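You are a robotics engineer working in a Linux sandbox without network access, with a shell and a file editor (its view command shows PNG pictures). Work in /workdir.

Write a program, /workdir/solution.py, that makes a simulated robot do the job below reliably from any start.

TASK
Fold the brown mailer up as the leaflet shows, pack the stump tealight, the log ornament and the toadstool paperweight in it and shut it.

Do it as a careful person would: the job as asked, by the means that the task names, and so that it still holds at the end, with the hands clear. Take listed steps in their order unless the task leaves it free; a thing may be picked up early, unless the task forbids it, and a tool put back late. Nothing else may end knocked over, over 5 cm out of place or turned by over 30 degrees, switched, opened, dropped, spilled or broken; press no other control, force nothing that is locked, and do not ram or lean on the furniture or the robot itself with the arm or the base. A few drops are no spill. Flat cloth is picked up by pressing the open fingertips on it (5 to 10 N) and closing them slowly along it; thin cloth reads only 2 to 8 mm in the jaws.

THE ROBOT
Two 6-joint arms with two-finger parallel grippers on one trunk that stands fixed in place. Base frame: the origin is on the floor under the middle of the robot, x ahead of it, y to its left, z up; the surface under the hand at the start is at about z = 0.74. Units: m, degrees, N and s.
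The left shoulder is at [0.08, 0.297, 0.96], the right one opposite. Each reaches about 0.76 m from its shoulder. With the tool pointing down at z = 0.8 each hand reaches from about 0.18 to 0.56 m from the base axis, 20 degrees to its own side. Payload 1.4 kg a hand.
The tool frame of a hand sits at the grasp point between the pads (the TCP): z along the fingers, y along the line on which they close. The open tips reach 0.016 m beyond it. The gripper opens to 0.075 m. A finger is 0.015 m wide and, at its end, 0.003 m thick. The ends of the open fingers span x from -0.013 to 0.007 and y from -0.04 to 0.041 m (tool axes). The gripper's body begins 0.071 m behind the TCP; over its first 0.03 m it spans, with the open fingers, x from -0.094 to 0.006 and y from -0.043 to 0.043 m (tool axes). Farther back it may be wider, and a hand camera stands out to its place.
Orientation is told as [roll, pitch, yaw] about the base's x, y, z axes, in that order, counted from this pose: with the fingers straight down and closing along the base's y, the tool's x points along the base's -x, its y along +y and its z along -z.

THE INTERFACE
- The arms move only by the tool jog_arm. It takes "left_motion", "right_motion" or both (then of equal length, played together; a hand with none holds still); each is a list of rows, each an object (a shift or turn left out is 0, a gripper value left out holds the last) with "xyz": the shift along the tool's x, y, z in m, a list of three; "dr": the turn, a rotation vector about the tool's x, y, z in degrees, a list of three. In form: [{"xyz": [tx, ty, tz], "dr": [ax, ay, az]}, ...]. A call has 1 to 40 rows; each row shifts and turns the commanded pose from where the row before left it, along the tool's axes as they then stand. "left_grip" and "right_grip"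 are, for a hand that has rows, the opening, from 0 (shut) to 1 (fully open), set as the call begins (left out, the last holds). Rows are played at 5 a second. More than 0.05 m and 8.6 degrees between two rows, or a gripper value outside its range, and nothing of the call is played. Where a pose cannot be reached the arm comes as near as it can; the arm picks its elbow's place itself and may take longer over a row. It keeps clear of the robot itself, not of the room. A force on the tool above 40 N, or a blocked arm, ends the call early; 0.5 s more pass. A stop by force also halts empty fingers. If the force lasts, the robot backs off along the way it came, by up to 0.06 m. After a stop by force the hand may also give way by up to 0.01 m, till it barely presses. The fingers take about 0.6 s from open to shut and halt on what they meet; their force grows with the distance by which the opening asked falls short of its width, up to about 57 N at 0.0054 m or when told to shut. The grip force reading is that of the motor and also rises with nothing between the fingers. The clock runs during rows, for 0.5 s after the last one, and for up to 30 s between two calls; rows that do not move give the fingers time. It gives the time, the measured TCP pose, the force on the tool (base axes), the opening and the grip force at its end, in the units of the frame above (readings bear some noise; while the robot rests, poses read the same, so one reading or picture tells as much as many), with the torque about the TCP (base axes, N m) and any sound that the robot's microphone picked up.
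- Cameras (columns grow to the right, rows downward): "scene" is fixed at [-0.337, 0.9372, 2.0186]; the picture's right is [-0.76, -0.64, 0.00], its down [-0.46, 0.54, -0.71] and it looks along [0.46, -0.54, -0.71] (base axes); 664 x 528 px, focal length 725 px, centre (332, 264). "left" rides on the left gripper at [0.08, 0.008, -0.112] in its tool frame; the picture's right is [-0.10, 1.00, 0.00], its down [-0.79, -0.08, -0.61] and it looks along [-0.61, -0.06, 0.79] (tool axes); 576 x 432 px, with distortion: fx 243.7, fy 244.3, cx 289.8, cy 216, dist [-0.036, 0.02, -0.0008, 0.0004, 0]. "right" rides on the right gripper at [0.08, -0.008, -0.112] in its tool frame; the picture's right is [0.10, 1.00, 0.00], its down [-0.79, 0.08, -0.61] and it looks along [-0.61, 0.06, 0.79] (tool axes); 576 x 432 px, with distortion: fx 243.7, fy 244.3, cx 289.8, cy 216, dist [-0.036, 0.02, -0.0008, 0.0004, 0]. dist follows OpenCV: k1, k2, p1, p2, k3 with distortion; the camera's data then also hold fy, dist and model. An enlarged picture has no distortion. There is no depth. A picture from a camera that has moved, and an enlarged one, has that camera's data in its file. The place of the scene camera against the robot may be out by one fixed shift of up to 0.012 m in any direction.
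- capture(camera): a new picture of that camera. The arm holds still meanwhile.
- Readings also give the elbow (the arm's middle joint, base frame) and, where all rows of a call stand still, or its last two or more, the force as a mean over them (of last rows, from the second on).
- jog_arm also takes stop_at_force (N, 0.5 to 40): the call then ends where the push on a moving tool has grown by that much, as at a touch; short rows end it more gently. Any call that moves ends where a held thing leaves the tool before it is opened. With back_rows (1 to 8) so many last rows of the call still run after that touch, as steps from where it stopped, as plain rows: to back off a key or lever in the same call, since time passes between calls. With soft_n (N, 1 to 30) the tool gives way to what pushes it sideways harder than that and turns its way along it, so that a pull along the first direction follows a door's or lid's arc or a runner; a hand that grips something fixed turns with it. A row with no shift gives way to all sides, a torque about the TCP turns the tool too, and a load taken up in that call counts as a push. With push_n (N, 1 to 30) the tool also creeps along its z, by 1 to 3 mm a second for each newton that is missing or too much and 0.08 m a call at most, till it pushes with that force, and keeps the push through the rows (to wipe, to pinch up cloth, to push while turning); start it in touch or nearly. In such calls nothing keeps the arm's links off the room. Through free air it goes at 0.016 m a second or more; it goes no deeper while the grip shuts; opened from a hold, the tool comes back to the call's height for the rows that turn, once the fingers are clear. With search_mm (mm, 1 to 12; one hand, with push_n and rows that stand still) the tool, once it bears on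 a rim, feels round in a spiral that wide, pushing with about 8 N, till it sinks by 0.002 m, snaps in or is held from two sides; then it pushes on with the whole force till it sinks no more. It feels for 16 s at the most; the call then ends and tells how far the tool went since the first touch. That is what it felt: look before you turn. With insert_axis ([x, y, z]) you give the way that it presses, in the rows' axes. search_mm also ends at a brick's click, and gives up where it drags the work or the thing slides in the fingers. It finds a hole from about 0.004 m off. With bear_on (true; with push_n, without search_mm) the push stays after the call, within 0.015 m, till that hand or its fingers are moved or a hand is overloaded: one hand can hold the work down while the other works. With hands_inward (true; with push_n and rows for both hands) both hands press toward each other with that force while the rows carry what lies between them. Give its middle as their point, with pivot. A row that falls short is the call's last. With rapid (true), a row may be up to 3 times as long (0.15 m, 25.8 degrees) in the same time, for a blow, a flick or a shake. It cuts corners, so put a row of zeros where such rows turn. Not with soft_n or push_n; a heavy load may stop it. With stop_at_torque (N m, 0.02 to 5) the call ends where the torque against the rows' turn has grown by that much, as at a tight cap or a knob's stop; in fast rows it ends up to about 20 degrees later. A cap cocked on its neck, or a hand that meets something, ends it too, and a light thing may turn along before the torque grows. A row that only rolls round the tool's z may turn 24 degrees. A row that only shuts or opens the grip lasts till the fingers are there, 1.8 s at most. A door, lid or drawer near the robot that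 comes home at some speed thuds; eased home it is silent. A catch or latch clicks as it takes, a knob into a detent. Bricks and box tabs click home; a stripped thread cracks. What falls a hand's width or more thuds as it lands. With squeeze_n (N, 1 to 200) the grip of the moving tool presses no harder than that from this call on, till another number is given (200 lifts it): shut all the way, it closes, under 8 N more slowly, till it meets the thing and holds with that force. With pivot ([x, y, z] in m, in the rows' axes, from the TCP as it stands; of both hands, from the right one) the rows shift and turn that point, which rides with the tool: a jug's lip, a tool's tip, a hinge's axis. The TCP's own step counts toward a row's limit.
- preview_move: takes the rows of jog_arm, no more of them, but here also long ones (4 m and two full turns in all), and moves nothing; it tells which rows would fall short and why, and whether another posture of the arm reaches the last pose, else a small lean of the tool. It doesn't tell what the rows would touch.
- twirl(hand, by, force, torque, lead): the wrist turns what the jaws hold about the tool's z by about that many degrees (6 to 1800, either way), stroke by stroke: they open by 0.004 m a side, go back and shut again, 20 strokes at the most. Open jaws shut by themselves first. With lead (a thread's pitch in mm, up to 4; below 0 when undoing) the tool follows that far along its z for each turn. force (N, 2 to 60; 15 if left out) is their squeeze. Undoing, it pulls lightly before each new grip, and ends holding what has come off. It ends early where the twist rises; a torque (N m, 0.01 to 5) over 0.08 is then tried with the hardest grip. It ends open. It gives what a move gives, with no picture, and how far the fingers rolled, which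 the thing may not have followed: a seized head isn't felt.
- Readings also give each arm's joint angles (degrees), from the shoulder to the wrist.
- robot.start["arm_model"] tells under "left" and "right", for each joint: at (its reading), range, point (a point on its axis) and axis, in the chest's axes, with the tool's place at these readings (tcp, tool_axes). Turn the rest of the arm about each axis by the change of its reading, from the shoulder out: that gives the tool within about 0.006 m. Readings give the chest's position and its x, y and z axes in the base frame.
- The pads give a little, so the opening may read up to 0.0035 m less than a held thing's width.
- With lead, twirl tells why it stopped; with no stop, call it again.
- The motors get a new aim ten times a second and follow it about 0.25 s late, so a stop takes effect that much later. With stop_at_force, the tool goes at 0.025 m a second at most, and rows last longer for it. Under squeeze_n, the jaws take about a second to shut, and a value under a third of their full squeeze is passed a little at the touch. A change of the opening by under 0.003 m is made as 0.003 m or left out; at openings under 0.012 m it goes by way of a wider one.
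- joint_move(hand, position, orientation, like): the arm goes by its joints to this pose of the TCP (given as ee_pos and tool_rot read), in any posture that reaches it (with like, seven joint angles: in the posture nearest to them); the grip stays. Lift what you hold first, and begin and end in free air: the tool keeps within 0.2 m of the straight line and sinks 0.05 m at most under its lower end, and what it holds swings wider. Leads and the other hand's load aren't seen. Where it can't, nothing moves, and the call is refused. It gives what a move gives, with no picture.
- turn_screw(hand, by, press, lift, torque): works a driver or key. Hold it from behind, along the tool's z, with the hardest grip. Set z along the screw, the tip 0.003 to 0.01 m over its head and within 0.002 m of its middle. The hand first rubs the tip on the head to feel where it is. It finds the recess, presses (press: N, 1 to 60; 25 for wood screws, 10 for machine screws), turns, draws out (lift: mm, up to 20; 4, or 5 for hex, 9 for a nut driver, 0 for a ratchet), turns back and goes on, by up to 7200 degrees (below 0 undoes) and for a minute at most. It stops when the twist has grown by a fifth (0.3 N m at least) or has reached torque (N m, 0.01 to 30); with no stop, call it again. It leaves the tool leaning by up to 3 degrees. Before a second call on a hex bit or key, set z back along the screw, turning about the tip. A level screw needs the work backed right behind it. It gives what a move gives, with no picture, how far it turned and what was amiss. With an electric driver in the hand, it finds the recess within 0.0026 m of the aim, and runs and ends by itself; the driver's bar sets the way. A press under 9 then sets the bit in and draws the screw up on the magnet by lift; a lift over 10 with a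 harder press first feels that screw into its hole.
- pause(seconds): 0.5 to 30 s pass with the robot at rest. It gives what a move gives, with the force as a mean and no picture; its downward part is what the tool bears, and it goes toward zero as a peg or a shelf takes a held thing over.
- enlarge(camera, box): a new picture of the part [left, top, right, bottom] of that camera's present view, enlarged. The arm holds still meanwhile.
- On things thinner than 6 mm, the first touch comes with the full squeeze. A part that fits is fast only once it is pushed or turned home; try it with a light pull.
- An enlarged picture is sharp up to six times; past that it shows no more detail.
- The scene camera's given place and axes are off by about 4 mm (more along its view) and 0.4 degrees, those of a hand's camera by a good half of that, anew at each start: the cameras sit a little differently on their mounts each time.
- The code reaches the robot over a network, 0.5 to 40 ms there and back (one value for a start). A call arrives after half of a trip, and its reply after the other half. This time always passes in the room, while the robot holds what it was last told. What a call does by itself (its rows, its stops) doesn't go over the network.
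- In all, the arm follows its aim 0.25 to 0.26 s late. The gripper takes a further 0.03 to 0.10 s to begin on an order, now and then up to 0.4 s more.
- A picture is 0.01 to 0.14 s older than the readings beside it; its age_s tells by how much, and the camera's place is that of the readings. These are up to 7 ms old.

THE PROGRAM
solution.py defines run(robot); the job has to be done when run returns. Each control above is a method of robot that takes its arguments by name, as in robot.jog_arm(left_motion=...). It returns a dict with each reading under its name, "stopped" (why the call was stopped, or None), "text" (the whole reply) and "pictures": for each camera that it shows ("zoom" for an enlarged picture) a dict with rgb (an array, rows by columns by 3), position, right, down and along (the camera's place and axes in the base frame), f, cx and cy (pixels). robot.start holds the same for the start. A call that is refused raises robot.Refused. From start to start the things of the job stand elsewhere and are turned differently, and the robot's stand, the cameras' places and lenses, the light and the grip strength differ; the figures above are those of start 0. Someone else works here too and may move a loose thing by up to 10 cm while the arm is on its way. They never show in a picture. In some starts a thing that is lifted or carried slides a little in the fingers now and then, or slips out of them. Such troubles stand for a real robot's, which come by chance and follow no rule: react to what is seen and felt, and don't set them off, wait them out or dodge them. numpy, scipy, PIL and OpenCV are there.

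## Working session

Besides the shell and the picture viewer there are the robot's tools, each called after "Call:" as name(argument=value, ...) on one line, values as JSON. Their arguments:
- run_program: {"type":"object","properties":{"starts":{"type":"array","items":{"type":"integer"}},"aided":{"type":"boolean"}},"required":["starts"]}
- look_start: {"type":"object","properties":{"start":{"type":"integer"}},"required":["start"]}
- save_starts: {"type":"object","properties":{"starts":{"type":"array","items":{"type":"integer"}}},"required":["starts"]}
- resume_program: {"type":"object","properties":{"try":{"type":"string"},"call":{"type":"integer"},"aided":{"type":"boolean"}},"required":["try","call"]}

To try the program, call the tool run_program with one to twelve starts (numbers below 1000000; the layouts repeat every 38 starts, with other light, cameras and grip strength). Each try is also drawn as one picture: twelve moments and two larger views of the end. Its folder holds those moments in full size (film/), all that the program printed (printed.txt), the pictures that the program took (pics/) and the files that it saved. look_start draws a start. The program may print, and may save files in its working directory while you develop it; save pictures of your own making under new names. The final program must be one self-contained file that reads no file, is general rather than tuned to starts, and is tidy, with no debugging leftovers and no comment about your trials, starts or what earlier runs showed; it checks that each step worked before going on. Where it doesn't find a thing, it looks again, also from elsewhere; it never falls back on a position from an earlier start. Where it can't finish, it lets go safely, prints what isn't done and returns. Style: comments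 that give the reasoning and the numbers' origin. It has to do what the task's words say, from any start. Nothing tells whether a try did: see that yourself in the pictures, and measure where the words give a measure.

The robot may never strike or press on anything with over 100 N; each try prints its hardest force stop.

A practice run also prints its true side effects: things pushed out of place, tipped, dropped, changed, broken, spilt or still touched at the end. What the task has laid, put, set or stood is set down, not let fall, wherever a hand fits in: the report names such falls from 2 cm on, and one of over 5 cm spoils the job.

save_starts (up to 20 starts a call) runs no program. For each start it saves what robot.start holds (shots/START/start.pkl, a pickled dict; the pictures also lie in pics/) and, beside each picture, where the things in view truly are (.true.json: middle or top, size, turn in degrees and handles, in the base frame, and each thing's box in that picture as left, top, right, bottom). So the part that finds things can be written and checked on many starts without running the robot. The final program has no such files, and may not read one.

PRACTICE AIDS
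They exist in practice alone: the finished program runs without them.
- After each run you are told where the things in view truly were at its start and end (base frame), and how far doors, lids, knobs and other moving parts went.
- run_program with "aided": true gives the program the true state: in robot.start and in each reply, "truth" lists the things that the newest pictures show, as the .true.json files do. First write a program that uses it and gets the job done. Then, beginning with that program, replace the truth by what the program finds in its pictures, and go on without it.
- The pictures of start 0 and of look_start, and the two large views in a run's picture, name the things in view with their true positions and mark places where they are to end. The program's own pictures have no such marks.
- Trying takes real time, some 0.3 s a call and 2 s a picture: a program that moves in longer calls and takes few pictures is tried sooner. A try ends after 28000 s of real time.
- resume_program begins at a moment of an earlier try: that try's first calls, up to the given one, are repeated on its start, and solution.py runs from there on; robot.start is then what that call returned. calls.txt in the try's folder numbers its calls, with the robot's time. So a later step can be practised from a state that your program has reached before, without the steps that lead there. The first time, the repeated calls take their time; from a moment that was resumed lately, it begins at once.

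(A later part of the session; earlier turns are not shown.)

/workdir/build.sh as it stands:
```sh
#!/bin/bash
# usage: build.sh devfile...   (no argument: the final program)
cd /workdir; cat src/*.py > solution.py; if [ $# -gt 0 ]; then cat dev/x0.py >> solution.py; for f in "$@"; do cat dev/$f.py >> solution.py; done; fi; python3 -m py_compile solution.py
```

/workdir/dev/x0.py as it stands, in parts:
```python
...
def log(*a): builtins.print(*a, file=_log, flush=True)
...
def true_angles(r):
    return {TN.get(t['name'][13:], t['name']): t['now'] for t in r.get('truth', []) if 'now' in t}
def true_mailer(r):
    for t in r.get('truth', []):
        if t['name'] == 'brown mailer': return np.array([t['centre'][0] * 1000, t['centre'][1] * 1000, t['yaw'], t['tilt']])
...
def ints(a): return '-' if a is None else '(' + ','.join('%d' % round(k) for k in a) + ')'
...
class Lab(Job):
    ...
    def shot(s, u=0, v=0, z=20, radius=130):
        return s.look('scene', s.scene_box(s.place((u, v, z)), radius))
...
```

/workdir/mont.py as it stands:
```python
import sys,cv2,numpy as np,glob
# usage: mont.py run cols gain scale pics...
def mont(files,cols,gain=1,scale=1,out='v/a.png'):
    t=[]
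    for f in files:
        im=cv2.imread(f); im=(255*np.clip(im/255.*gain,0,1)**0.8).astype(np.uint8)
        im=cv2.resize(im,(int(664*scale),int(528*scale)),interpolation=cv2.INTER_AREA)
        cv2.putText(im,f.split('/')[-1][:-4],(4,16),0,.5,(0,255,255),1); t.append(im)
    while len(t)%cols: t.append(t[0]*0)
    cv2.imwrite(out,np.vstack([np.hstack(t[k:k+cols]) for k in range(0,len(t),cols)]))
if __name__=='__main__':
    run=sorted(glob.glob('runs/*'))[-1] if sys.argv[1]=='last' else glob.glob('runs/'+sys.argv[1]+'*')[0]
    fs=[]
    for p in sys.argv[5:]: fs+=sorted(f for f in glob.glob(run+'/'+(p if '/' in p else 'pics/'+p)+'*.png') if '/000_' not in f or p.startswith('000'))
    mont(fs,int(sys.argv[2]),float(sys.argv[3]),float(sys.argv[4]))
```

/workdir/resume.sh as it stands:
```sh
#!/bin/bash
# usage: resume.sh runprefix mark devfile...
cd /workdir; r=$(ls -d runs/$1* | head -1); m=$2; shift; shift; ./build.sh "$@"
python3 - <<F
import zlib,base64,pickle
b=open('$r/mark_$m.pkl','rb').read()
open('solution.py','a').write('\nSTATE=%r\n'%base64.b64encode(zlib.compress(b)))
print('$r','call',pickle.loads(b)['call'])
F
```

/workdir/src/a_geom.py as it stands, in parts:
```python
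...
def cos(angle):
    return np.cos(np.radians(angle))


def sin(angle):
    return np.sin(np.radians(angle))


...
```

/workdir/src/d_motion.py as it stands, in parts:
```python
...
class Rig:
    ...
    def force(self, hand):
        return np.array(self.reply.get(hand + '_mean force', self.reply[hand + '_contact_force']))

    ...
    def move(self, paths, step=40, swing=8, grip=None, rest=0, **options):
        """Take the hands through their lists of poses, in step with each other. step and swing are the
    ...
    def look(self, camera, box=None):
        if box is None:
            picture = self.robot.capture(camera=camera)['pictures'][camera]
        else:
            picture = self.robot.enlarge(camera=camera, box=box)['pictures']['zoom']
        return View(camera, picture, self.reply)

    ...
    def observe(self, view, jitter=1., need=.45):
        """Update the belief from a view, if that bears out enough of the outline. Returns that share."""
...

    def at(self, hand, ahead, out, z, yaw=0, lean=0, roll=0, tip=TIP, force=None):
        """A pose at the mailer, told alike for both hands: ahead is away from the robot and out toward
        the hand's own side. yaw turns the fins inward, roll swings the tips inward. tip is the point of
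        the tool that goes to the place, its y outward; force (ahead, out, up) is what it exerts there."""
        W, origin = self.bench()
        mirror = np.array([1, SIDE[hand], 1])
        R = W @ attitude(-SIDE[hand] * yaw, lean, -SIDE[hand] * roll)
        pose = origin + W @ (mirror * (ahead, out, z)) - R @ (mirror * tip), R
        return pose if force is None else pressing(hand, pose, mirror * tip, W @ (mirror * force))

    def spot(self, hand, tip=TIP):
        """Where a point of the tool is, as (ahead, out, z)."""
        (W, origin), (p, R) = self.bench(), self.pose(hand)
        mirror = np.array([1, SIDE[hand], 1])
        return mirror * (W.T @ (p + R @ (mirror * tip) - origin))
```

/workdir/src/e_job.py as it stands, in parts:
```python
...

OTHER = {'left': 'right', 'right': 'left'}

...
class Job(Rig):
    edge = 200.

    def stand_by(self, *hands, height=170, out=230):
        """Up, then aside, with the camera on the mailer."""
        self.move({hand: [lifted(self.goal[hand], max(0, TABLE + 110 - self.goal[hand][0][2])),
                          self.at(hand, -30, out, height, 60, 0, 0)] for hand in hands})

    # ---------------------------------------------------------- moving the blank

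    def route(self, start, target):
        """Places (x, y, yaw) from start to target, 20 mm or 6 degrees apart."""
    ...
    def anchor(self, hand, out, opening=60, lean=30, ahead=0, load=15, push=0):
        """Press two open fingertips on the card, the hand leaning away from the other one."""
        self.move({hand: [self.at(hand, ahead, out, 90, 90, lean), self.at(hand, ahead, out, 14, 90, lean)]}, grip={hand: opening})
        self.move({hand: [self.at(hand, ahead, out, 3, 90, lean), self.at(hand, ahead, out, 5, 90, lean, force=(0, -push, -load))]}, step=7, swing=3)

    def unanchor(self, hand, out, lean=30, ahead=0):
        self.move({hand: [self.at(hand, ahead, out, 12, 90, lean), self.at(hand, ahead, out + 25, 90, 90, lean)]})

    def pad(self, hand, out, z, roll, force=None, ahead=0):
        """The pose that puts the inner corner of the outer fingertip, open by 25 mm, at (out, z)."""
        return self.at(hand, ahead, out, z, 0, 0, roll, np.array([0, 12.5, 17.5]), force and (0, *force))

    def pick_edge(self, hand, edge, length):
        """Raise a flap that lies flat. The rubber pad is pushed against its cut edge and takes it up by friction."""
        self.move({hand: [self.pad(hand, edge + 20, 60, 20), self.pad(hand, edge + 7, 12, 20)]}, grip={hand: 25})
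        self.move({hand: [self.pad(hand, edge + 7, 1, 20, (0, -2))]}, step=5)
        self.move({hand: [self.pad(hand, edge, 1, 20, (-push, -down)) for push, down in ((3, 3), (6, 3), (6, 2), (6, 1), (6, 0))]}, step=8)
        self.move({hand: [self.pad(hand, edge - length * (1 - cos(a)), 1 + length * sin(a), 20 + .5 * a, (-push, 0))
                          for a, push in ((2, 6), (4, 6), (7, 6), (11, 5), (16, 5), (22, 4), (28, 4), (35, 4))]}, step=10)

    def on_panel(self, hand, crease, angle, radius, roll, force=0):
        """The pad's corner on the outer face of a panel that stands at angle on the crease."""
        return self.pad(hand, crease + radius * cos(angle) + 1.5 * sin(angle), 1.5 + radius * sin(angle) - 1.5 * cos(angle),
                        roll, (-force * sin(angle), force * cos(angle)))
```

```bash
cd /workdir && ./L 021
```

```text
== /workdir/runs/021_start22
MARK cal 21
19s stand_by:22 L (-30,230,170)>(-28,230,169) F(-2,0,0) w0 R (-30,230,170)>(-28,228,170) F(-2,2,-1) w0 |  (407,4,-101,0)
22s slide_blank:23 L (-82,112,17)>(-83,113,19) F(0,0,-1) w0 R (165,60,17)>(167,59,21) F(4,-2,-1) w0 |  (407,4,-101,0)
23s slide_blank:24 L (-82,112,5)>(-82,112,7) F(0,1,-1) w0 R (165,60,5)>(167,59,9) F(4,-2,-2) w0 |  (407,4,-101,0)
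25s slide_blank:25 L (-90,116,-2)>(-83,113,6) F(3,-2,-5) w0 R (157,67,-11)>(165,60,6) F(-1,-1,-4) w0 |  (407,4,-101,0)
29s slide_blank:26 L (48,126,-3)>(51,128,6) F(2,-1,-2) w0 R (-89,156,-5)>(-61,149,3) F(-3,-1,-2) w0 |  (373,17,-156,0)
30s slide_blank:27 L (49,128,93)>(48,129,91) F(1,0,1) w0 R (-71,148,93)>(-69,150,89) F(0,0,2) w0 |  (372,18,-157,0)
33s stand_by:28 L (-30,230,170)>(-28,228,170) F(1,0,1) w0 R (-30,230,170)>(-28,231,171) F(1,-1,0) w0 |  (372,18,-157,0)
   see 29 scene 0.68 moved [  3.9 -19.9  22.9] err 
   see 30 left 0.41 moved [0. 0. 0.] err 
   see 31 right 0.52 moved [ 0.1 -0.   0. ] err 
36s slide_blank:32 L (60,85,17)>(61,85,20) F(2,-2,-1) w0 R (60,240,17)>(63,241,20) F(-2,-1,1) w0 |  (372,18,-157,0)
37s slide_blank:33 L (60,85,5)>(62,85,7) F(-2,1,0) w0 R (60,240,5)>(62,241,8) F(0,1,0) w0 |  (372,18,-157,0)
38s slide_blank:34 L (55,93,-4)>(62,87,6) F(-1,1,-3) w0 R (50,240,-7)>(60,241,5) F(0,-1,-2) w0 |  (372,18,-157,0)
40s slide_blank:35 L (99,77,-2)>(91,76,6) F(4,-2,-5) w0 R (-55,219,-9)>(-24,228,5) F(-2,0,-3) w0 |  (371,26,-172,0)
42s slide_blank:36 L (92,75,93)>(91,75,90) F(0,0,1) w0 R (-34,225,93)>(-34,226,89) F(2,1,2) w0 |  (371,26,-172,0)
44s stand_by:37 L (-30,230,170)>(-26,230,169) F(-3,0,-1) w0 R (-30,230,170)>(-29,231,166) F(-1,-1,0) w0 |  (371,26,-172,0)
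   see 38 scene 0.58 moved [  1.7 -11.1   8. ] err 
   see 39 left 0.53 moved [-0.3  0.3 -0. ] err 
   see 40 right 0.52 moved [ 0.2 -0.2 -0. ] err 
48s slide_blank:41 L (60,85,17)>(61,86,19) F(0,-1,-1) w0 R (60,240,17)>(64,242,18) F(3,1,-1) w0 |  (371,26,-172,0)
48s slide_blank:42 L (60,85,5)>(62,85,8) F(0,-1,0) w0 R (60,240,5)>(63,242,6) F(0,0,-1) w0 |  (371,26,-172,0)
50s slide_blank:43 L (53,91,-4)>(62,86,6) F(1,-3,-5) w0 R (52,242,-5)>(63,242,6) F(-1,-1,-3) w0 |  (371,26,-172,0)
51s slide_blank:44 L (77,94,-3)>(72,88,6) F(2,1,-3) w0 R (4,234,-9)>(38,238,6) F(-3,-1,-3) w0 |  (371,31,-176,0)
52s slide_blank:45 L (71,87,93)>(71,87,91) F(1,0,1) w0 R (26,235,93)>(27,235,89) F(0,-1,2) w0 |  (371,31,-176,0)
55s stand_by:46 L (-30,230,170)>(-29,230,169) F(-1,1,0) w0 R (-30,230,170)>(-29,231,168) F(-1,1,1) w0 |  (371,31,-176,0)
   see 47 scene 0.59 moved [ 2.  -5.7  3.7] err 
   see 48 left 0.58 moved [-0.2  0.2  0. ] err 
   see 49 right 0.49 moved [ 0.2 -0.1  0. ] err 
MARK p1 49
58s anchor:50 R (0,70,14)>(5,72,18) F(1,-1,0) w60 |  (371,31,-176,0)
60s anchor:51 R (-39,103,-36)>(2,73,4) F(3,-2,-17) w60 |  (371,31,-176,0)
63s pick_edge:52 L (0,108,16)>(1,110,19) F(-1,0,-1) w25 |  (371,31,-176,0)
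64s pick_edge:53 L (-2,111,1)>(-1,111,6) F(0,-1,-4) w25 |  (371,31,-176,0)
67s pick_edge:54 L (4,77,15)>(1,92,8) F(2,-3,0) w25 |  (371,31,-176,0)
69s pick_edge:55 L (0,80,49)>(-1,81,48) F(2,-1,0) w25 |  (371,31,-176,0)
70s run:57 L (2,70,52)>(2,70,54) F(1,0,0) w25 |  (371,31,-176,0)
71s run:58 L (1,63,57)>(0,64,56) F(-2,0,1) w25 |  (371,31,-176,0)
72s run:59 L (1,52,62)>(-2,53,59) F(-1,0,0) w25 |  (371,31,-176,0)
73s run:60 L (0,37,62)>(-4,40,60) F(0,-1,0) w25 |  (371,31,-176,0)
95s run:62 L (0,86,32)>(0,86,33) F(3,0,-1) w25 |  (371,31,-176,0)
98s run:63 L (-1,11,50)>(-2,13,51) F(0,0,0) w25 |  (371,31,-176,0)
101s run:65 L (0,79,42)>(1,78,44) F(0,0,-1) w25 |  (371,31,-176,0)
104s run:66 L (-3,2,25)>(-4,4,28) F(1,-1,0) w25 |  (371,31,-176,0)
108s run:68 L (0,69,49)>(1,68,50) F(-1,0,-2) w25 |  (371,31,-176,0)
111s run:69 L (-5,2,11)>(-6,4,14) F(0,0,-1) w25 |  (371,31,-176,0)
115s run:71 L (0,69,49)>(0,68,48) F(0,-1,1) w25 |  (371,31,-176,0)
118s run:72 L (-6,4,-2)>(-5,3,11) F(2,-4,-6) w25 |  (371,31,-176,0)
122s run:74 L (0,60,54)>(-1,58,52) F(-2,0,0) w25 |  (371,31,-176,0)
123s run:75 L (0,86,78)>(-2,86,75) F(0,1,1) w25 |  (371,31,-176,0)
== /workdir/runs/021_start26
MARK cal 21
18s stand_by:22 L (-30,230,170)>(-27,230,169) F(-2,0,-1) w0 R (-30,230,170)>(-30,230,170) F(-2,2,-1) w0 |  (385,50,-97,0)
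21s slide_blank:23 L (-85,60,17)>(-85,60,19) F(1,0,-1) w0 R (165,60,17)>(166,59,21) F(1,0,-1) w0 |  (385,50,-97,0)
22s slide_blank:24 L (-85,60,5)>(-84,59,6) F(0,0,-1) w0 R (165,60,5)>(166,60,9) F(0,0,-1) w0 |  (385,50,-97,0)
23s slide_blank:25 L (-93,65,-1)>(-86,60,5) F(1,0,-2) w0 R (156,68,-11)>(163,59,4) F(-3,1,-4) w0 |  (385,50,-97,0)
27s slide_blank:26 L (48,85,-1)>(46,83,6) F(2,-1,-1) w0 R (-63,187,-6)>(-38,181,2) F(-4,-1,-3) w0 |  (416,28,-138,0)
28s slide_blank:27 L (46,84,93)>(44,82,89) F(1,0,1) w0 R (-44,179,93)>(-43,181,90) F(1,1,2) w0 |  (414,28,-139,0)
31s stand_by:28 L (-30,230,170)>(-30,228,168) F(3,0,2) w0 R (-30,230,170)>(-29,229,171) F(1,0,0) w0 |  (414,28,-139,0)
   see 29 scene 0.24 moved [0. 0. 0.] err 
   see 30 left 0.20 moved [0. 0. 0.] err 
   see 31 right 0.22 moved [0. 0. 0.] err 
MARK p1 31
```

```bash
cd /workdir && cat > dev/x4.py <<'E'
def run(robot):
    s = Lab(robot); b = s.belief
    s.anchor('right', 70); h = 'left'; E = 113
    s.move({h: [s.pad(h, E + 20, 60, 20), s.pad(h, E + 7, 12, 20)]}, grip={h: 25}); s.observe(s.look(h))
    s.move({h: [s.pad(h, E + 7, 1, 20, (0, -2))]}, step=5); s.shot(0, -113, 5, 45)
    for push, down in ((2, 4), (4, 4), (6, 4), (8, 4), (8, 3), (7, 2), (7, 1), (6, 0), (6, -1), (6, -2)):
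        s.move({h: [s.pad(h, E, 1, 20, (-push, -down))]}, step=8, rest=1); log('     ', push, down, s.spot(h, np.array([0, 12.5, 17.5])))
        if (push, down) in ((8, 4), (6, 0)): s.shot(0, -113, 5, 45)
E
./resume.sh 021_start22 p1 x4
```

```text
runs/021_start22 call 49
```

Call:
resume_program(try="021_start22", call=49, aided=true)

```text
start 22: the program ran to its end; ended at 75 s after 18 calls; force stops 0; side effects: mailer front is still touched; mailer back is still touched; picture: runs/022_start22/film.png
truly, at the start (base frame, m): brown mailer middle [0.407, 0.004, 0.741], turned -101.0 degrees; stump tealight middle [0.324, 0.222, 0.75], turned 47.0 degrees; brown mailer inside top [0.411, 0.003, 0.743], turned -101.0 degrees; log ornament middle [0.447, 0.277, 0.75], turned -112.0 degrees; toadstool paperweight middle [0.598, -0.297, 0.75], turned -25.0 degrees; brown mailer left front ear middle [0.348, 0.131, 0.741], turned to -0.0 degrees (shut 90.0, open 0.0); brown mailer right front ear middle [0.304, -0.092, 0.741], turned to -0.0 degrees (shut 90.0, open 0.0); brown mailer front wall middle [0.325, 0.02, 0.741], turned to 0.0 degrees (shut 90.0, open 0.0); brown mailer left outer wall middle [0.43, 0.125, 0.741], turned to -0.0 degrees (shut 90.0, open 0.0); brown mailer left wall top middle [0.437, 0.157, 0.741], turned to 0.0 degrees (shut 90.0, open 0.0); brown mailer left inner wall middle [0.443, 0.189, 0.741], turned to 0.0 degrees (shut 90.0, open 0.0); brown mailer right outer wall middle [0.383, -0.117, 0.741], turned to -0.0 degrees (shut 90.0, open 0.0); brown mailer right wall top middle [0.377, -0.149, 0.741], turned to 0.0 degrees (shut 90.0, open 0.0); brown mailer right inner wall middle [0.371, -0.181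, 0.741], turned to 0.0 degrees (shut 90.0, open 0.0); brown mailer left back ear middle [0.509, 0.1, 0.741], turned to 0.0 degrees (shut 90.0, open 0.0); brown mailer right back ear middle [0.466, -0.123, 0.741], turned to 0.0 degrees (shut 90.0, open 0.0)
truly, at the end (base frame, m): brown mailer middle [0.371, 0.031, 0.742], turned -176.0 degrees; stump tealight middle [0.324, 0.222, 0.75], turned 47.0 degrees; brown mailer inside top [0.371, 0.027, 0.744], turned -176.0 degrees; log ornament middle [0.447, 0.277, 0.75], turned -112.0 degrees; toadstool paperweight middle [0.598, -0.297, 0.75], turned -25.0 degrees; brown mailer back wall middle [0.376, -0.052, 0.741], turned to 0.7 degrees (shut 90.0, open 0.0); brown mailer front wall middle [0.366, 0.114, 0.743], turned to -0.0 degrees (shut 90.0, open 0.0); brown mailer lid middle [0.382, -0.134, 0.741], turned to 0.0 degrees (shut 90.0, open 0.0); brown mailer left back ear middle [0.49, -0.043, 0.742], turned to 0.1 degrees (shut 90.0, open 0.0); brown mailer right front ear middle [0.252, 0.106, 0.743], turned to 0.1 degrees (shut 90.0, open 0.0); brown mailer left front ear middle [0.479, 0.121, 0.743], turned to 0.1 degrees (shut 90.0, open 0.0); brown mailer right back ear middle [0.263, -0.058, 0.741], turned to 0.0 degrees (shut 90.0, open 0.0); brown mailer left lid wing middle [0.485, -0.128, 0.742], turned to 0.1 degrees (shut 90.0, open 0.0); brown mailer right lid wing middle [0.278, -0.141, 0.742], turned to 0.1 degrees (shut 90.0, open 0.0); brown mailer left outer wall middle [0.494, 0.039, 0.742], turned to 0.0 degrees (shut 90.0, open 0.0); brown mailer right outer wall middle [0.248, 0.023, 0.742], turned to -0.5 degrees (shut 90.0, open 0.0)
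truly, parts that move: brown mailer left front ear turns from 90 (shut) to 0 (open) degrees: -0 at the start, -0 to 0.1 on the way, 0.1 at the end; brown mailer right front ear turns from 90 (shut) to 0 (open) degrees: -0 at the start, -0 to 0.1 on the way, 0.1 at the end; brown mailer front wall turns from 90 (shut) to 0 (open) degrees: 0 at the start, 0 to 0.1 on the way, -0 at the end; brown mailer left outer wall turns from 90 (shut) to 0 (open) degrees: -0 at the start, -0 to -0 on the way, 0 at the end; brown mailer left wall top turns from 90 (shut) to 0 (open) degrees: 0 at the start, 0 to 0.1 on the way, 0.1 at the end; brown mailer left inner wall turns from 90 (shut) to 0 (open) degrees: 0 at the start, 0 to 0 on the way, 0 at the end; brown mailer right outer wall turns from 90 (shut) to 0 (open) degrees: -0 at the start, -0.5 to -0 on the way, -0.5 at the end; brown mailer right wall top turns from 90 (shut) to 0 (open) degrees: 0 at the start, 0 to 0 on the way, 0 at the end
```

```bash
cd /workdir && ./L 022 .; ls runs/022*/pics
```

```text
== /workdir/runs/022_start22
60s anchor:51 R (-39,103,-36)>(4,73,4) F(-1,0,-16) w60 |  (371,31,-176,0)
63s run:52 L (0,108,16)>(2,110,20) F(0,-1,-1) w25 |  (371,31,-176,0)
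   see 53 left 0.61 moved [-0.1  0.1 -0. ] err 
64s run:54 L (-2,111,1)>(-1,110,6) F(2,-2,-3) w25 |  (371,31,-176,0)
66s run:56 L (-3,98,-1)>(-1,109,6) F(1,-5,-5) w25 |  (371,31,-176,0)
      2 4 [ -0.8 121.1   2.7]
67s run:57 L (-1,90,2)>(1,95,7) F(-1,1,0) w25 |  (371,31,-176,0)
      4 4 [  1.5 107.1   3.4]
68s run:58 L (0,82,6)>(0,92,7) F(2,-2,-3) w25 |  (371,31,-176,0)
      6 4 [  0.4 103.8   3.1]
69s run:59 L (1,74,9)>(0,91,7) F(-1,-4,-2) w25 |  (371,31,-176,0)
      8 4 [  0.2 103.1   3.2]
70s run:61 L (2,73,12)>(0,91,7) F(1,-5,-3) w25 |  (371,31,-176,0)
      8 3 [  0.1 102.9   3.1]
71s run:62 L (3,75,12)>(0,91,7) F(1,-3,0) w25 |  (371,31,-176,0)
      7 2 [  0.2 103.1   3.2]
72s run:63 L (4,74,14)>(0,91,7) F(0,-3,0) w25 |  (371,31,-176,0)
      7 1 [  0.2 103.    3.3]
73s run:64 L (4,77,15)>(0,91,7) F(1,-3,0) w25 |  (371,31,-176,0)
      6 0 [  0.3 103.1   3.3]
74s run:66 L (5,76,17)>(0,91,8) F(0,-3,1) w25 |  (371,31,-176,0)
      6 -1 [  0.4 103.1   3.6]
75s run:67 L (6,74,19)>(1,92,9) F(0,-3,1) w25 |  (371,31,-176,1)
      6 -2 [  0.6 103.3   5.1]
059_right.json
059_right.png
064_left.json
064_left.png
066_zoom.json
066_zoom.png
072_zoom.json
072_zoom.png
078_zoom.json
078_zoom.png
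```

```bash
cd /workdir && python3 - <<'E'
s=open('src/e_job.py').read()
s=s.replace("return self.at(hand, ahead, out, z, 0, 0, roll, np.array([0, 12.5, 17.5]), force and (0, *force))","return self.at(hand, self.lane, out, z, 0, 0, roll, PAD, force and (0, *force))").replace("force=None, ahead=0):","force=None):")
s=s.replace("    edge = 200.\n","    edge = 200.\n    lane = 0\n").replace("OTHER = {","PAD = np.array([0, 12.5, 17.5])\nOTHER = {")
s=s.replace('''((3, 3), (6, 3), (6, 2), (6, 1), (6, 0))]}, step=8)''','''((3, 4), (6, 4), (7, 3), (7, 2), (7, 1))]}, step=8)''')
s=s.replace("((2, 6), (4, 6), (7, 6), (11, 5), (16, 5), (22, 4), (28, 4), (35, 4))","((0, 7), (2, 7), (4, 7), (7, 7), (11, 6), (16, 6), (22, 5), (28, 4), (35, 4))")
open('src/e_job.py','w').write(s)
E
cat > dev/x4.py <<'E'
def run(robot):
    s = Lab(robot); b = s.belief; s.lane = -28
    s.anchor('right', 70, ahead=-28); h = 'left'
    s.pick_edge(h, 113, 59); s.shot(0, -60, 20, 110)
    if true_angles(s.reply).get('front', 0) < 15: return
    for a in (45, 55, 70, 90): s.move({h: [s.on_panel(h, 54, a, 47, 42, 3)]}, step=8)
    s.robot.pause(seconds=20)
    s.move({h: [s.on_panel(h, 54, a, 47, 42) for a in (75, 60, 45, 30)]}, step=12)
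    for top in (120, 150, 165, 178):
        s.move({h: [s.on_panel(h, 54, a, 47, 30, 4) for a in np.arange(top, 50, -15)[::-1]]}, step=12, rest=2)
        if top > 160: s.shot(0, -60, 20, 110)
        s.move({h: [s.on_panel(h, 54, a, 47, 42) for a in np.arange(top, top / 2 - 25, -15)]}, step=12)
    s.move({h: [s.on_panel(h, 54, 60, 80, 42)]}); s.shot(0, -60, 20, 110)
E
./resume.sh 021_start22 p1 x4
```

```text
runs/021_start22 call 49
```

Call:
resume_program(try="021_start22", call=49, aided=true)

```text
start 22: the program ran to its end; ended at 69 s after 7 calls; force stops 0; side effects: mailer back is still touched; picture: runs/023_start22/film.png
truly, at the start (base frame, m): brown mailer middle [0.407, 0.004, 0.741], turned -101.0 degrees; stump tealight middle [0.324, 0.222, 0.75], turned 47.0 degrees; brown mailer inside top [0.411, 0.003, 0.743], turned -101.0 degrees; log ornament middle [0.447, 0.277, 0.75], turned -112.0 degrees; toadstool paperweight middle [0.598, -0.297, 0.75], turned -25.0 degrees; brown mailer left front ear middle [0.348, 0.131, 0.741], turned to -0.0 degrees (shut 90.0, open 0.0); brown mailer right front ear middle [0.304, -0.092, 0.741], turned to -0.0 degrees (shut 90.0, open 0.0); brown mailer front wall middle [0.325, 0.02, 0.741], turned to 0.0 degrees (shut 90.0, open 0.0); brown mailer left outer wall middle [0.43, 0.125, 0.741], turned to -0.0 degrees (shut 90.0, open 0.0); brown mailer left wall top middle [0.437, 0.157, 0.741], turned to 0.0 degrees (shut 90.0, open 0.0); brown mailer left inner wall middle [0.443, 0.189, 0.741], turned to 0.0 degrees (shut 90.0, open 0.0); brown mailer right outer wall middle [0.383, -0.117, 0.741], turned to -0.0 degrees (shut 90.0, open 0.0); brown mailer right wall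 top middle [0.377, -0.149, 0.741], turned to 0.0 degrees (shut 90.0, open 0.0); brown mailer right inner wall middle [0.371, -0.181, 0.741], turned to 0.0 degrees (shut 90.0, open 0.0); brown mailer left back ear middle [0.509, 0.1, 0.741], turned to 0.0 degrees (shut 90.0, open 0.0); brown mailer right back ear middle [0.466, -0.123, 0.741], turned to 0.0 degrees (shut 90.0, open 0.0)
truly, at the end (base frame, m): brown mailer middle [0.371, 0.031, 0.742], turned -176.0 degrees; stump tealight middle [0.324, 0.222, 0.75], turned 47.0 degrees; brown mailer inside top [0.371, 0.027, 0.743], turned -176.0 degrees; log ornament middle [0.447, 0.277, 0.75], turned -112.0 degrees; toadstool paperweight middle [0.598, -0.297, 0.75], turned -25.0 degrees; brown mailer back wall middle [0.376, -0.052, 0.741], turned to 0.0 degrees (shut 90.0, open 0.0); brown mailer front wall middle [0.366, 0.114, 0.742], turned to 1.1 degrees (shut 90.0, open 0.0); brown mailer lid middle [0.382, -0.134, 0.741], turned to 0.0 degrees (shut 90.0, open 0.0); brown mailer right back ear middle [0.263, -0.058, 0.742], turned to 0.2 degrees (shut 90.0, open 0.0); brown mailer right front ear middle [0.252, 0.106, 0.742], turned to 0.1 degrees (shut 90.0, open 0.0); brown mailer right lid wing middle [0.278, -0.141, 0.742], turned to 0.1 degrees (shut 90.0, open 0.0); brown mailer right outer wall middle [0.248, 0.023, 0.741], turned to -0.5 degrees (shut 90.0, open 0.0); brown mailer left back ear middle [0.49, -0.043, 0.742], turned to 0.1 degrees (shut 90.0, open 0.0); brown mailer left front ear middle [0.479, 0.121, 0.742], turned to 0.1 degrees (shut 90.0, open 0.0); brown mailer left lid wing middle [0.485, -0.128, 0.742], turned to 0.1 degrees (shut 90.0, open 0.0); brown mailer right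 wall top middle [0.215, 0.021, 0.741], turned to 0.0 degrees (shut 90.0, open 0.0)
truly, parts that move: brown mailer left front ear turns from 90 (shut) to 0 (open) degrees: -0 at the start, -0 to 0.1 on the way, 0.1 at the end; brown mailer right front ear turns from 90 (shut) to 0 (open) degrees: -0 at the start, -0 to 0.1 on the way, 0.1 at the end; brown mailer front wall turns from 90 (shut) to 0 (open) degrees: 0 at the start, -0.1 to 1.1 on the way, 1.1 at the end; brown mailer left outer wall turns from 90 (shut) to 0 (open) degrees: -0 at the start, -0 to -0 on the way, 0 at the end; brown mailer left wall top turns from 90 (shut) to 0 (open) degrees: 0 at the start, 0 to 0 on the way, 0 at the end; brown mailer left inner wall turns from 90 (shut) to 0 (open) degrees: 0 at the start, 0 to 0 on the way, 0 at the end; brown mailer right outer wall turns from 90 (shut) to 0 (open) degrees: -0 at the start, -0.5 to -0 on the way, -0.5 at the end; brown mailer right wall top turns from 90 (shut) to 0 (open) degrees: 0 at the start, 0 to 0 on the way, 0 at the end
```

```bash
cd /workdir && ./L 023 .; python3 mont.py 023 2 1.4 .8 '*zoom'
```

```text
== /workdir/runs/023_start22
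60s anchor:51 R (-65,104,-32)>(-25,73,4) F(-2,-1,-15) w60 |  (371,31,-176,0)
63s pick_edge:52 L (-28,108,16)>(-27,110,19) F(2,0,0) w25 |  (371,31,-176,0)
64s pick_edge:53 L (-30,111,1)>(-29,111,6) F(-2,0,-3) w25 |  (371,31,-176,0)
66s pick_edge:54 L (-23,75,15)>(-29,99,7) F(-2,-6,-1) w26 |  (371,31,-176,0)
68s pick_edge:55 L (-27,81,49)>(-27,83,48) F(-2,1,0) w25 |  (371,31,-176,0)
```

```bash
cd /workdir && cat > dev/x4.py <<'E'
def run(robot):
    s = Lab(robot); b = s.belief; s.lane = -28; h = 'left'; E = 112
    s.anchor('right', 70, ahead=-28); s.say = lambda *a: None
    def trial(roll, push, rise):
        log('--', roll, push, rise)
        s.move({h: [s.pad(h, E + 20, 30, roll), s.pad(h, E + 7, 12, roll)]}, grip={h: 25})
        s.move({h: [s.pad(h, E + 7, 1, roll, (0, -2))]}, step=5)
        s.move({h: [s.pad(h, E, 1, roll, (-p, -d)) for p, d in ((3, 4), (push, 4), (push, 3))]}, step=8)
        for d, z in rise:
            s.move({h: [s.pad(h, E, z, roll, (-push, -d))]}, step=8); a = true_angles(s.reply)
            log('   ', d, z, s.spot(h, PAD)[1:], ints(s.force(h)), a.get('front'), a.get('back'), true_mailer(s.reply)[3])
            if s.spot(h, PAD)[1] < E - 8: break
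        s.move({h: [s.pad(h, E + 20, 14, roll)]})
    rise = [(2, 1), (1, 1), (0, 1), (0, 3), (0, 5), (0, 7), (0, 10), (0, 13)]
    trial(20, 7, rise); trial(10, 7, rise); trial(30, 7, rise); trial(20, 4, rise)
    s.unanchor('right', 70, ahead=-28); s.anchor('right', 20, ahead=-28)
    trial(20, 7, rise); trial(20, 4, rise)
E
./resume.sh 021_start22 p1 x4
```

```text
runs/021_start22 call 49
```

Call:
resume_program(try="021_start22", call=49, aided=true)

```text
start 22: the program ran to its end; ended at 133 s after 76 calls; force stops 0; side effects: mailer is still touched; picture: runs/024_start22/film.png
truly, at the start (base frame, m): brown mailer middle [0.407, 0.004, 0.741], turned -101.0 degrees; stump tealight middle [0.324, 0.222, 0.75], turned 47.0 degrees; brown mailer inside top [0.411, 0.003, 0.743], turned -101.0 degrees; log ornament middle [0.447, 0.277, 0.75], turned -112.0 degrees; toadstool paperweight middle [0.598, -0.297, 0.75], turned -25.0 degrees; brown mailer left front ear middle [0.348, 0.131, 0.741], turned to -0.0 degrees (shut 90.0, open 0.0); brown mailer right front ear middle [0.304, -0.092, 0.741], turned to -0.0 degrees (shut 90.0, open 0.0); brown mailer front wall middle [0.325, 0.02, 0.741], turned to 0.0 degrees (shut 90.0, open 0.0); brown mailer left outer wall middle [0.43, 0.125, 0.741], turned to -0.0 degrees (shut 90.0, open 0.0); brown mailer left wall top middle [0.437, 0.157, 0.741], turned to 0.0 degrees (shut 90.0, open 0.0); brown mailer left inner wall middle [0.443, 0.189, 0.741], turned to 0.0 degrees (shut 90.0, open 0.0); brown mailer right outer wall middle [0.383, -0.117, 0.741], turned to -0.0 degrees (shut 90.0, open 0.0); brown mailer right wall top middle [0.377, -0.149, 0.741], turned to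 0.0 degrees (shut 90.0, open 0.0); brown mailer right inner wall middle [0.371, -0.181, 0.741], turned to 0.0 degrees (shut 90.0, open 0.0); brown mailer left back ear middle [0.509, 0.1, 0.741], turned to 0.0 degrees (shut 90.0, open 0.0); brown mailer right back ear middle [0.466, -0.123, 0.741], turned to 0.0 degrees (shut 90.0, open 0.0)
truly, at the end (base frame, m): brown mailer middle [0.371, 0.031, 0.741], turned -176.0 degrees; stump tealight middle [0.324, 0.222, 0.75], turned 47.0 degrees; brown mailer inside top [0.371, 0.027, 0.743], turned -176.0 degrees; log ornament middle [0.447, 0.277, 0.75], turned -112.0 degrees; toadstool paperweight middle [0.598, -0.297, 0.75], turned -25.0 degrees; brown mailer front wall middle [0.366, 0.114, 0.742], turned to 1.2 degrees (shut 90.0, open 0.0); brown mailer back wall middle [0.376, -0.052, 0.741], turned to 0.0 degrees (shut 90.0, open 0.0); brown mailer right front ear middle [0.252, 0.106, 0.742], turned to 0.1 degrees (shut 90.0, open 0.0); brown mailer right outer wall middle [0.248, 0.023, 0.741], turned to -0.5 degrees (shut 90.0, open 0.0); brown mailer right back ear middle [0.263, -0.058, 0.742], turned to 0.3 degrees (shut 90.0, open 0.0); brown mailer right wall top middle [0.216, 0.021, 0.741], turned to 0.0 degrees (shut 90.0, open 0.0); brown mailer lid middle [0.382, -0.134, 0.742], turned to -0.0 degrees (shut 90.0, open 0.0); brown mailer left back ear middle [0.49, -0.044, 0.742], turned to 0.1 degrees (shut 90.0, open 0.0); brown mailer left front ear middle [0.479, 0.12, 0.742], turned to 0.1 degrees (shut 90.0, open 0.0); brown mailer left outer wall middle [0.494, 0.039, 0.742], turned to 0.3 degrees (shut 90.0, open 0.0); brown mailer right lid wing middle [0.278, -0.141, 0.742], turned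 to 0.1 degrees (shut 90.0, open 0.0)
truly, parts that move: brown mailer left front ear turns from 90 (shut) to 0 (open) degrees: -0 at the start, -0 to 0.1 on the way, 0.1 at the end; brown mailer right front ear turns from 90 (shut) to 0 (open) degrees: -0 at the start, -0 to 0.1 on the way, 0.1 at the end; brown mailer front wall turns from 90 (shut) to 0 (open) degrees: 0 at the start, -0.1 to 3.9 on the way, 1.2 at the end; brown mailer left outer wall turns from 90 (shut) to 0 (open) degrees: -0 at the start, -0 to 0.3 on the way, 0.3 at the end; brown mailer left wall top turns from 90 (shut) to 0 (open) degrees: 0 at the start, 0 to 0 on the way, 0 at the end; brown mailer left inner wall turns from 90 (shut) to 0 (open) degrees: 0 at the start, 0 to 0 on the way, 0 at the end; brown mailer right outer wall turns from 90 (shut) to 0 (open) degrees: -0 at the start, -0.5 to -0 on the way, -0.5 at the end; brown mailer right wall top turns from 90 (shut) to 0 (open) degrees: 0 at the start, 0 to 0 on the way, 0 at the end
```

```bash
cd /workdir && ./L 024 .
```

```text
== /workdir/runs/024_start22
60s anchor:51 R (-65,104,-32)>(-25,73,4) F(-2,-1,-15) w60 |  (371,31,-176,0)
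-- 20 7 [(2, 1), (1, 1), (0, 1), (0, 3), (0, 5), (0, 7), (0, 10), (0, 13)]
    2 1 [111.3   3.2] (-1,5,2) -0.1 0.0 0.0
    1 1 [111.2   3.2] (0,6,1) -0.1 0.0 0.0
    0 1 [111.    3.2] (0,6,0) -0.1 0.0 0.0
    0 3 [111.    3.5] (0,5,-1) -0.1 0.2 0.0
    0 5 [111.    4.3] (1,6,-2) -0.1 0.3 0.0
    0 7 [110.9   5.1] (0,6,-1) -0.1 0.7 1.0
    0 10 [110.9   8.5] (0,5,-1) -0.1 1.8 2.0
    0 13 [111.   11.5] (-1,4,-1) 0.4 2.7 3.0
-- 10 7 [(2, 1), (1, 1), (0, 1), (0, 3), (0, 5), (0, 7), (0, 10), (0, 13)]
    2 1 [110.7   2.3] (0,5,2) 0.5 0.1 0.0
    1 1 [110.5   2.6] (-1,6,0) 0.5 0.3 0.0
    0 1 [110.3   2.6] (2,5,-2) 0.5 0.2 0.0
    0 3 [110.4   2.4] (0,6,-2) 0.5 0.2 0.0
    0 5 [110.5   3.3] (0,6,0) 0.5 0.5 0.0
    0 7 [110.3   5.3] (0,4,0) 0.5 1.1 1.0
    0 10 [110.5   8.3] (-1,5,0) 0.5 2.2 2.0
    0 13 [110.1  12.5] (0,5,-1) 0.5 3.5 4.0
-- 30 7 [(2, 1), (1, 1), (0, 1), (0, 3), (0, 5), (0, 7), (0, 10), (0, 13)]
    2 1 [111.4   3.9] (-4,6,4) 0.2 0.0 0.0
    1 1 [111.2   4. ] (-2,7,3) 0.2 0.0 0.0
    0 1 [110.9   3.9] (-1,7,-1) 0.2 0.0 0.0
    0 3 [111.    3.9] (0,6,-2) 0.2 0.0 0.0
    0 5 [111.    4.4] (0,6,-2) 0.2 0.3 0.0
    0 7 [111.5   6.2] (0,6,-1) 0.2 0.8 1.0
    0 10 [111.3   9.7] (0,5,-1) 0.2 2.0 2.0
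    0 13 [111.1  12. ] (-1,4,-2) 0.4 2.8 3.0
-- 20 4 [(2, 1), (1, 1), (0, 1), (0, 3), (0, 5), (0, 7), (0, 10), (0, 13)]
    2 1 [111.8   3. ] (0,4,2) 0.4 0.2 0.0
    1 1 [111.7   3. ] (0,2,2) 0.4 0.2 0.0
    0 1 [111.5   3.3] (2,3,0) 0.4 0.2 0.0
    0 3 [111.5   3.2] (1,4,-1) 0.4 0.2 0.0
    0 5 [111.4   4.2] (1,3,-1) 0.4 0.6 1.0
    0 7 [111.5   5.6] (0,4,-2) 0.4 1.1 1.0
    0 10 [111.4   8.4] (1,3,0) 0.4 2.1 2.0
    0 13 [111.5  11.1] (1,2,-1) 0.4 3.0 3.0
-- 20 7 [(2, 1), (1, 1), (0, 1), (0, 3), (0, 5), (0, 7), (0, 10), (0, 13)]
    2 1 [111.    3.3] (1,6,1) 0.0 0.0 0.0
    1 1 [111.    3.2] (0,5,0) 0.0 0.0 0.0
    0 1 [110.8   3.3] (0,6,0) 0.0 0.0 0.0
    0 3 [110.8   3.5] (4,5,-2) 0.0 0.0 0.0
    0 5 [110.9   3.6] (0,5,0) 0.4 0.0 0.0
    0 7 [110.8   5.5] (0,5,-2) 1.9 0.0 0.0
    0 10 [110.8   7.2] (-1,5,-1) 3.9 0.0 0.0
    0 13 [98.3 16.4] (-1,1,-1) 0.6 0.0 0.0
-- 20 4 [(2, 1), (1, 1), (0, 1), (0, 3), (0, 5), (0, 7), (0, 10), (0, 13)]
    2 1 [111.8   3.2] (-1,3,1) 0.0 0.0 0.0
    1 1 [111.7   3.2] (-1,4,1) 0.1 0.0 0.0
    0 1 [111.6   3.2] (-1,4,0) 0.1 0.0 0.0
    0 3 [111.8   3.5] (-1,3,-1) 0.4 0.0 0.0
    0 5 [111.7   3.7] (-1,4,-1) 0.4 0.0 0.0
    0 7 [111.8   4. ] (0,4,-1) 1.0 0.0 0.0
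    0 10 [103.2  10.2] (-1,1,-1) 1.2 0.0 0.0
```

```bash
cd /workdir && cat > dev/x4.py <<'E'
def run(robot):
    s = Lab(robot); b = s.belief; s.lane = -28; h = 'left'; E = 112
    s.anchor('right', 10, ahead=-28, load=25, push=3); s.say = lambda *a: None
    def trial(roll, push, follow=0):
        log('--', roll, push, follow)
        s.move({h: [s.pad(h, E + 20, 30, roll), s.pad(h, E + 7, 12, roll)]}, grip={h: 25})
        s.move({h: [s.pad(h, E + 7, 1, roll, (0, -2))]}, step=5)
        s.move({h: [s.pad(h, E, 1, roll, (-p, -d)) for p, d in ((3, 4), (6, 4), (push, 3))]}, step=8)
        for a, f in ((0, -1), (0, 0), (2, 1), (4, 1), (6, 2), (9, 2), (12, 2), (16, 2), (20, 2), (25, 2), (30, 2)):
            s.move({h: [s.pad(h, 54 + 58 * cos(a), 2 + 58 * sin(a), roll - follow * a, (-push * cos(a) - f * sin(a), f * cos(a) - push * sin(a)))]}, step=8); t = true_angles(s.reply)
            log('   ', a, s.spot(h, PAD)[1:], ints(s.force(h)), t.get('front'), ints(true_mailer(s.reply)))
            if t['front'] < a - 9 or s.spot(h, PAD)[1] < 54 + 58 * cos(a) - 8: break
        s.move({h: [s.pad(h, E + 20, 30, roll)]}); t = true_angles(s.reply)['front']; log('rest', t)
        if t > 1.5:
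            s.move({h: [s.pad(h, E, 50, 20), s.pad(h, E - 12, 30, 20), s.pad(h, E - 12, 3, 20, (0, -5)), s.pad(h, E, 40, 20)]}, step=12); log('flattened', true_angles(s.reply)['front'])
        return true_angles(s.reply)['front'] < 2
    trial(-4, 5, 1) and trial(0, 8) and trial(15, 8) and trial(15, 11) and trial(15, 14)
E
./resume.sh 021_start22 p1 x4
```

```text
runs/021_start22 call 49
```

Call:
resume_program(try="021_start22", call=49, aided=true)

```text
start 22: the program ran to its end; ended at 112 s after 52 calls; force stops 0; side effects: mailer is still touched; picture: runs/025_start22/film.png
truly, at the start (base frame, m): brown mailer middle [0.407, 0.004, 0.741], turned -101.0 degrees; stump tealight middle [0.324, 0.222, 0.75], turned 47.0 degrees; brown mailer inside top [0.411, 0.003, 0.743], turned -101.0 degrees; log ornament middle [0.447, 0.277, 0.75], turned -112.0 degrees; toadstool paperweight middle [0.598, -0.297, 0.75], turned -25.0 degrees; brown mailer left front ear middle [0.348, 0.131, 0.741], turned to -0.0 degrees (shut 90.0, open 0.0); brown mailer right front ear middle [0.304, -0.092, 0.741], turned to -0.0 degrees (shut 90.0, open 0.0); brown mailer front wall middle [0.325, 0.02, 0.741], turned to 0.0 degrees (shut 90.0, open 0.0); brown mailer left outer wall middle [0.43, 0.125, 0.741], turned to -0.0 degrees (shut 90.0, open 0.0); brown mailer left wall top middle [0.437, 0.157, 0.741], turned to 0.0 degrees (shut 90.0, open 0.0); brown mailer left inner wall middle [0.443, 0.189, 0.741], turned to 0.0 degrees (shut 90.0, open 0.0); brown mailer right outer wall middle [0.383, -0.117, 0.741], turned to -0.0 degrees (shut 90.0, open 0.0); brown mailer right wall top middle [0.377, -0.149, 0.741], turned to 0.0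 degrees (shut 90.0, open 0.0); brown mailer right inner wall middle [0.371, -0.181, 0.741], turned to 0.0 degrees (shut 90.0, open 0.0); brown mailer left back ear middle [0.509, 0.1, 0.741], turned to 0.0 degrees (shut 90.0, open 0.0); brown mailer right back ear middle [0.466, -0.123, 0.741], turned to 0.0 degrees (shut 90.0, open 0.0)
truly, at the end (base frame, m): brown mailer middle [0.371, 0.031, 0.741], turned -176.0 degrees; stump tealight middle [0.324, 0.222, 0.75], turned 47.0 degrees; brown mailer inside top [0.371, 0.027, 0.743], turned -176.0 degrees; log ornament middle [0.447, 0.277, 0.75], turned -112.0 degrees; toadstool paperweight middle [0.598, -0.297, 0.75], turned -25.0 degrees; brown mailer front wall middle [0.366, 0.114, 0.741], turned to 0.0 degrees (shut 90.0, open 0.0); brown mailer back wall middle [0.376, -0.052, 0.741], turned to 0.0 degrees (shut 90.0, open 0.0); brown mailer right front ear middle [0.252, 0.106, 0.742], turned to 0.1 degrees (shut 90.0, open 0.0); brown mailer right outer wall middle [0.248, 0.023, 0.741], turned to -0.5 degrees (shut 90.0, open 0.0); brown mailer right back ear middle [0.263, -0.058, 0.741], turned to 0.0 degrees (shut 90.0, open 0.0); brown mailer right wall top middle [0.215, 0.021, 0.741], turned to 0.0 degrees (shut 90.0, open 0.0); brown mailer left outer wall middle [0.494, 0.039, 0.741], turned to 0.0 degrees (shut 90.0, open 0.0); brown mailer lid middle [0.382, -0.134, 0.742], turned to -0.0 degrees (shut 90.0, open 0.0); brown mailer left back ear middle [0.49, -0.043, 0.742], turned to 0.1 degrees (shut 90.0, open 0.0); brown mailer left front ear middle [0.479, 0.121, 0.742], turned to 0.1 degrees (shut 90.0, open 0.0); brown mailer right inner wall middle [0.183, 0.019, 0.741], turned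 to 0.0 degrees (shut 90.0, open 0.0)
truly, parts that move: brown mailer left front ear turns from 90 (shut) to 0 (open) degrees: -0 at the start, -0 to 0.1 on the way, 0.1 at the end; brown mailer right front ear turns from 90 (shut) to 0 (open) degrees: -0 at the start, -0 to 0.1 on the way, 0.1 at the end; brown mailer front wall turns from 90 (shut) to 0 (open) degrees: 0 at the start, 0 to 14.1 on the way, 0 at the end; brown mailer left outer wall turns from 90 (shut) to 0 (open) degrees: -0 at the start, -0 to -0 on the way, 0 at the end; brown mailer left wall top turns from 90 (shut) to 0 (open) degrees: 0 at the start, 0 to 0 on the way, 0 at the end; brown mailer left inner wall turns from 90 (shut) to 0 (open) degrees: 0 at the start, 0 to 0 on the way, 0 at the end; brown mailer right outer wall turns from 90 (shut) to 0 (open) degrees: -0 at the start, -0.5 to -0 on the way, -0.5 at the end; brown mailer right wall top turns from 90 (shut) to 0 (open) degrees: 0 at the start, 0 to 0 on the way, 0 at the end
```

```bash
cd /workdir && ./L 025 .
```

```text
== /workdir/runs/025_start22
62s anchor:51 R (-89,64,-60)>(-28,14,2) F(-1,-4,-26) w60 |  (371,31,-176,0)
-- -4 5 1
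    0 [96.2  6.2] (-1,1,1) 0.0 (371,31,-176,0)
rest 0.0
-- 0 8 0
    0 [81.2  4.8] (0,0,0) 0.0 (371,31,-176,0)
rest 0.0
-- 15 8 0
    0 [110.6   2.8] (2,7,0) 0.0 (371,31,-176,0)
    0 [110.7   2.5] (-1,7,0) 0.0 (371,31,-176,0)
    2 [110.4   3.8] (-1,7,-2) 0.7 (371,31,-176,0)
    4 [110.5   4.1] (1,6,-1) 1.3 (371,31,-176,0)
    6 [110.6   7. ] (-1,6,-2) 4.0 (371,31,-176,0)
    9 [110.6   8.4] (0,5,-2) 5.7 (371,31,-176,0)
    12 [110.1  10.3] (0,7,-2) 7.3 (371,31,-176,0)
    16 [110.1  12.7] (0,5,-1) 9.2 (371,31,-176,0)
    20 [83.6 26.6] (1,0,-3) 0.0 (371,31,-176,0)
rest 0.0
-- 15 11 0
    0 [109.9   3.2] (1,9,0) 0.0 (371,32,-176,0)
    0 [109.9   3.3] (-1,9,-1) 0.0 (371,32,-176,0)
    2 [109.8   3.6] (0,9,-2) 0.3 (371,32,-176,0)
    4 [109.8   4.6] (2,7,-2) 1.5 (371,31,-176,0)
    6 [109.9   7.1] (-1,9,-2) 3.8 (371,31,-176,0)
    9 [109.5   9. ] (0,9,-2) 5.7 (371,31,-176,0)
    12 [109.7  10.3] (-2,8,-2) 7.0 (371,31,-176,0)
    16 [109.2  12.9] (2,8,-3) 9.6 (371,31,-176,0)
    20 [108.7  15.8] (-4,8,-2) 13.0 (371,31,-176,0)
    25 [108.5  17.3] (-2,8,-2) 14.1 (371,31,-176,0)
rest 0.0
-- 15 14 0
    0 [109.1   4.1] (-4,11,-1) 0.4 (371,31,-176,0)
    0 [109.    4.2] (-1,11,-1) 0.8 (371,31,-176,0)
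    2 [109.1   5.2] (-1,11,-1) 1.4 (371,31,-176,0)
    4 [109.1   5.4] (0,10,-1) 1.4 (371,31,-176,0)
    6 [108.9   7.7] (-1,10,-1) 3.9 (371,31,-176,0)
    9 [108.9   9.3] (0,10,-2) 5.4 (371,31,-176,0)
    12 [108.9  11.2] (1,10,-2) 7.3 (371,31,-176,0)
    16 [108.6  13. ] (-3,12,-1) 9.1 (371,31,-176,0)
    20 [108.4  14.1] (-1,11,-2) 10.3 (371,31,-176,0)
rest 0.0
```

```bash
cd /workdir
cat > dev/x4.py <<'E'
def run(robot):
    s = Lab(robot); b = s.belief; s.lane = -28; h = 'left'; E = 112
    s.anchor('right', 10, ahead=-28, load=25, push=4); say = s.say; s.say = lambda *a: None
    def trial(roll, push):
        log('--', roll, push)
        s.move({h: [s.pad(h, E + 20, 30, roll), s.pad(h, E + 7, 12, roll)]}, grip={h: 25})
        s.move({h: [s.pad(h, E + 7, 1, roll, (0, -2))]}, step=5)
        s.move({h: [s.pad(h, E, 1, roll, (-p, -d)) for p, d in ((3, 4), (6, 4), (push, 3))]}, step=8)
        for a, f in ((0, 0), (3, 2), (7, 3.5), (11, 5), (15, 6), (20, 6), (25, 6), (32, 5), (40, 5), (48, 5)):
            s.move({h: [s.pad(h, 54 + 58 * cos(a), 2 + 58 * sin(a), roll, (-push * cos(a) - f * sin(a), f * cos(a) - push * sin(a)))]}, step=8); t = true_angles(s.reply)
            log('   ', a, s.spot(h, PAD)[1:], ints(s.force(h)), t.get('front'), ints(true_mailer(s.reply)))
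            if t['front'] < a - 15: break
        s.move({h: [s.pad(h, E + 20, 60, roll)]}); t = true_angles(s.reply)['front']; log('rest', t)
        return t < 2
    trial(18, 12) and trial(18, 16)
    s.say = say
    if true_angles(s.reply)['front'] < 8: return
    s.unanchor('right', 10, ahead=-28); s.anchor('right', 70, ahead=-28)
    s.move({h: [s.pad(h, E + 15, 12, 45), s.pad(h, E, 5, 45), s.pad(h, E - 14, 5, 45)]}, step=12)
    s.move({h: [s.on_panel(h, 54, a, 45, 45, 2) for a in (15, 30, 45, 60, 75, 90)]}, step=12)
    s.robot.pause(seconds=20)
    s.move({h: [s.on_panel(h, 54, a, 47, 42) for a in (75, 60, 45, 30)]}, step=12)
    for top in (120, 150, 165, 178):
        s.move({h: [s.on_panel(h, 54, a, 47, 30, 4) for a in np.arange(top, 50, -15)[::-1]]}, step=12, rest=2)
        if top > 160: s.shot(0, -60, 20, 110)
        s.move({h: [s.on_panel(h, 54, a, 47, 42) for a in np.arange(top, top / 2 - 25, -15)]}, step=12)
    s.move({h: [s.on_panel(h, 54, 60, 80, 42)]}); s.shot(0, -60, 20, 110)
E
./resume.sh 021_start22 p1 x4
```

```text
runs/021_start22 call 49
```

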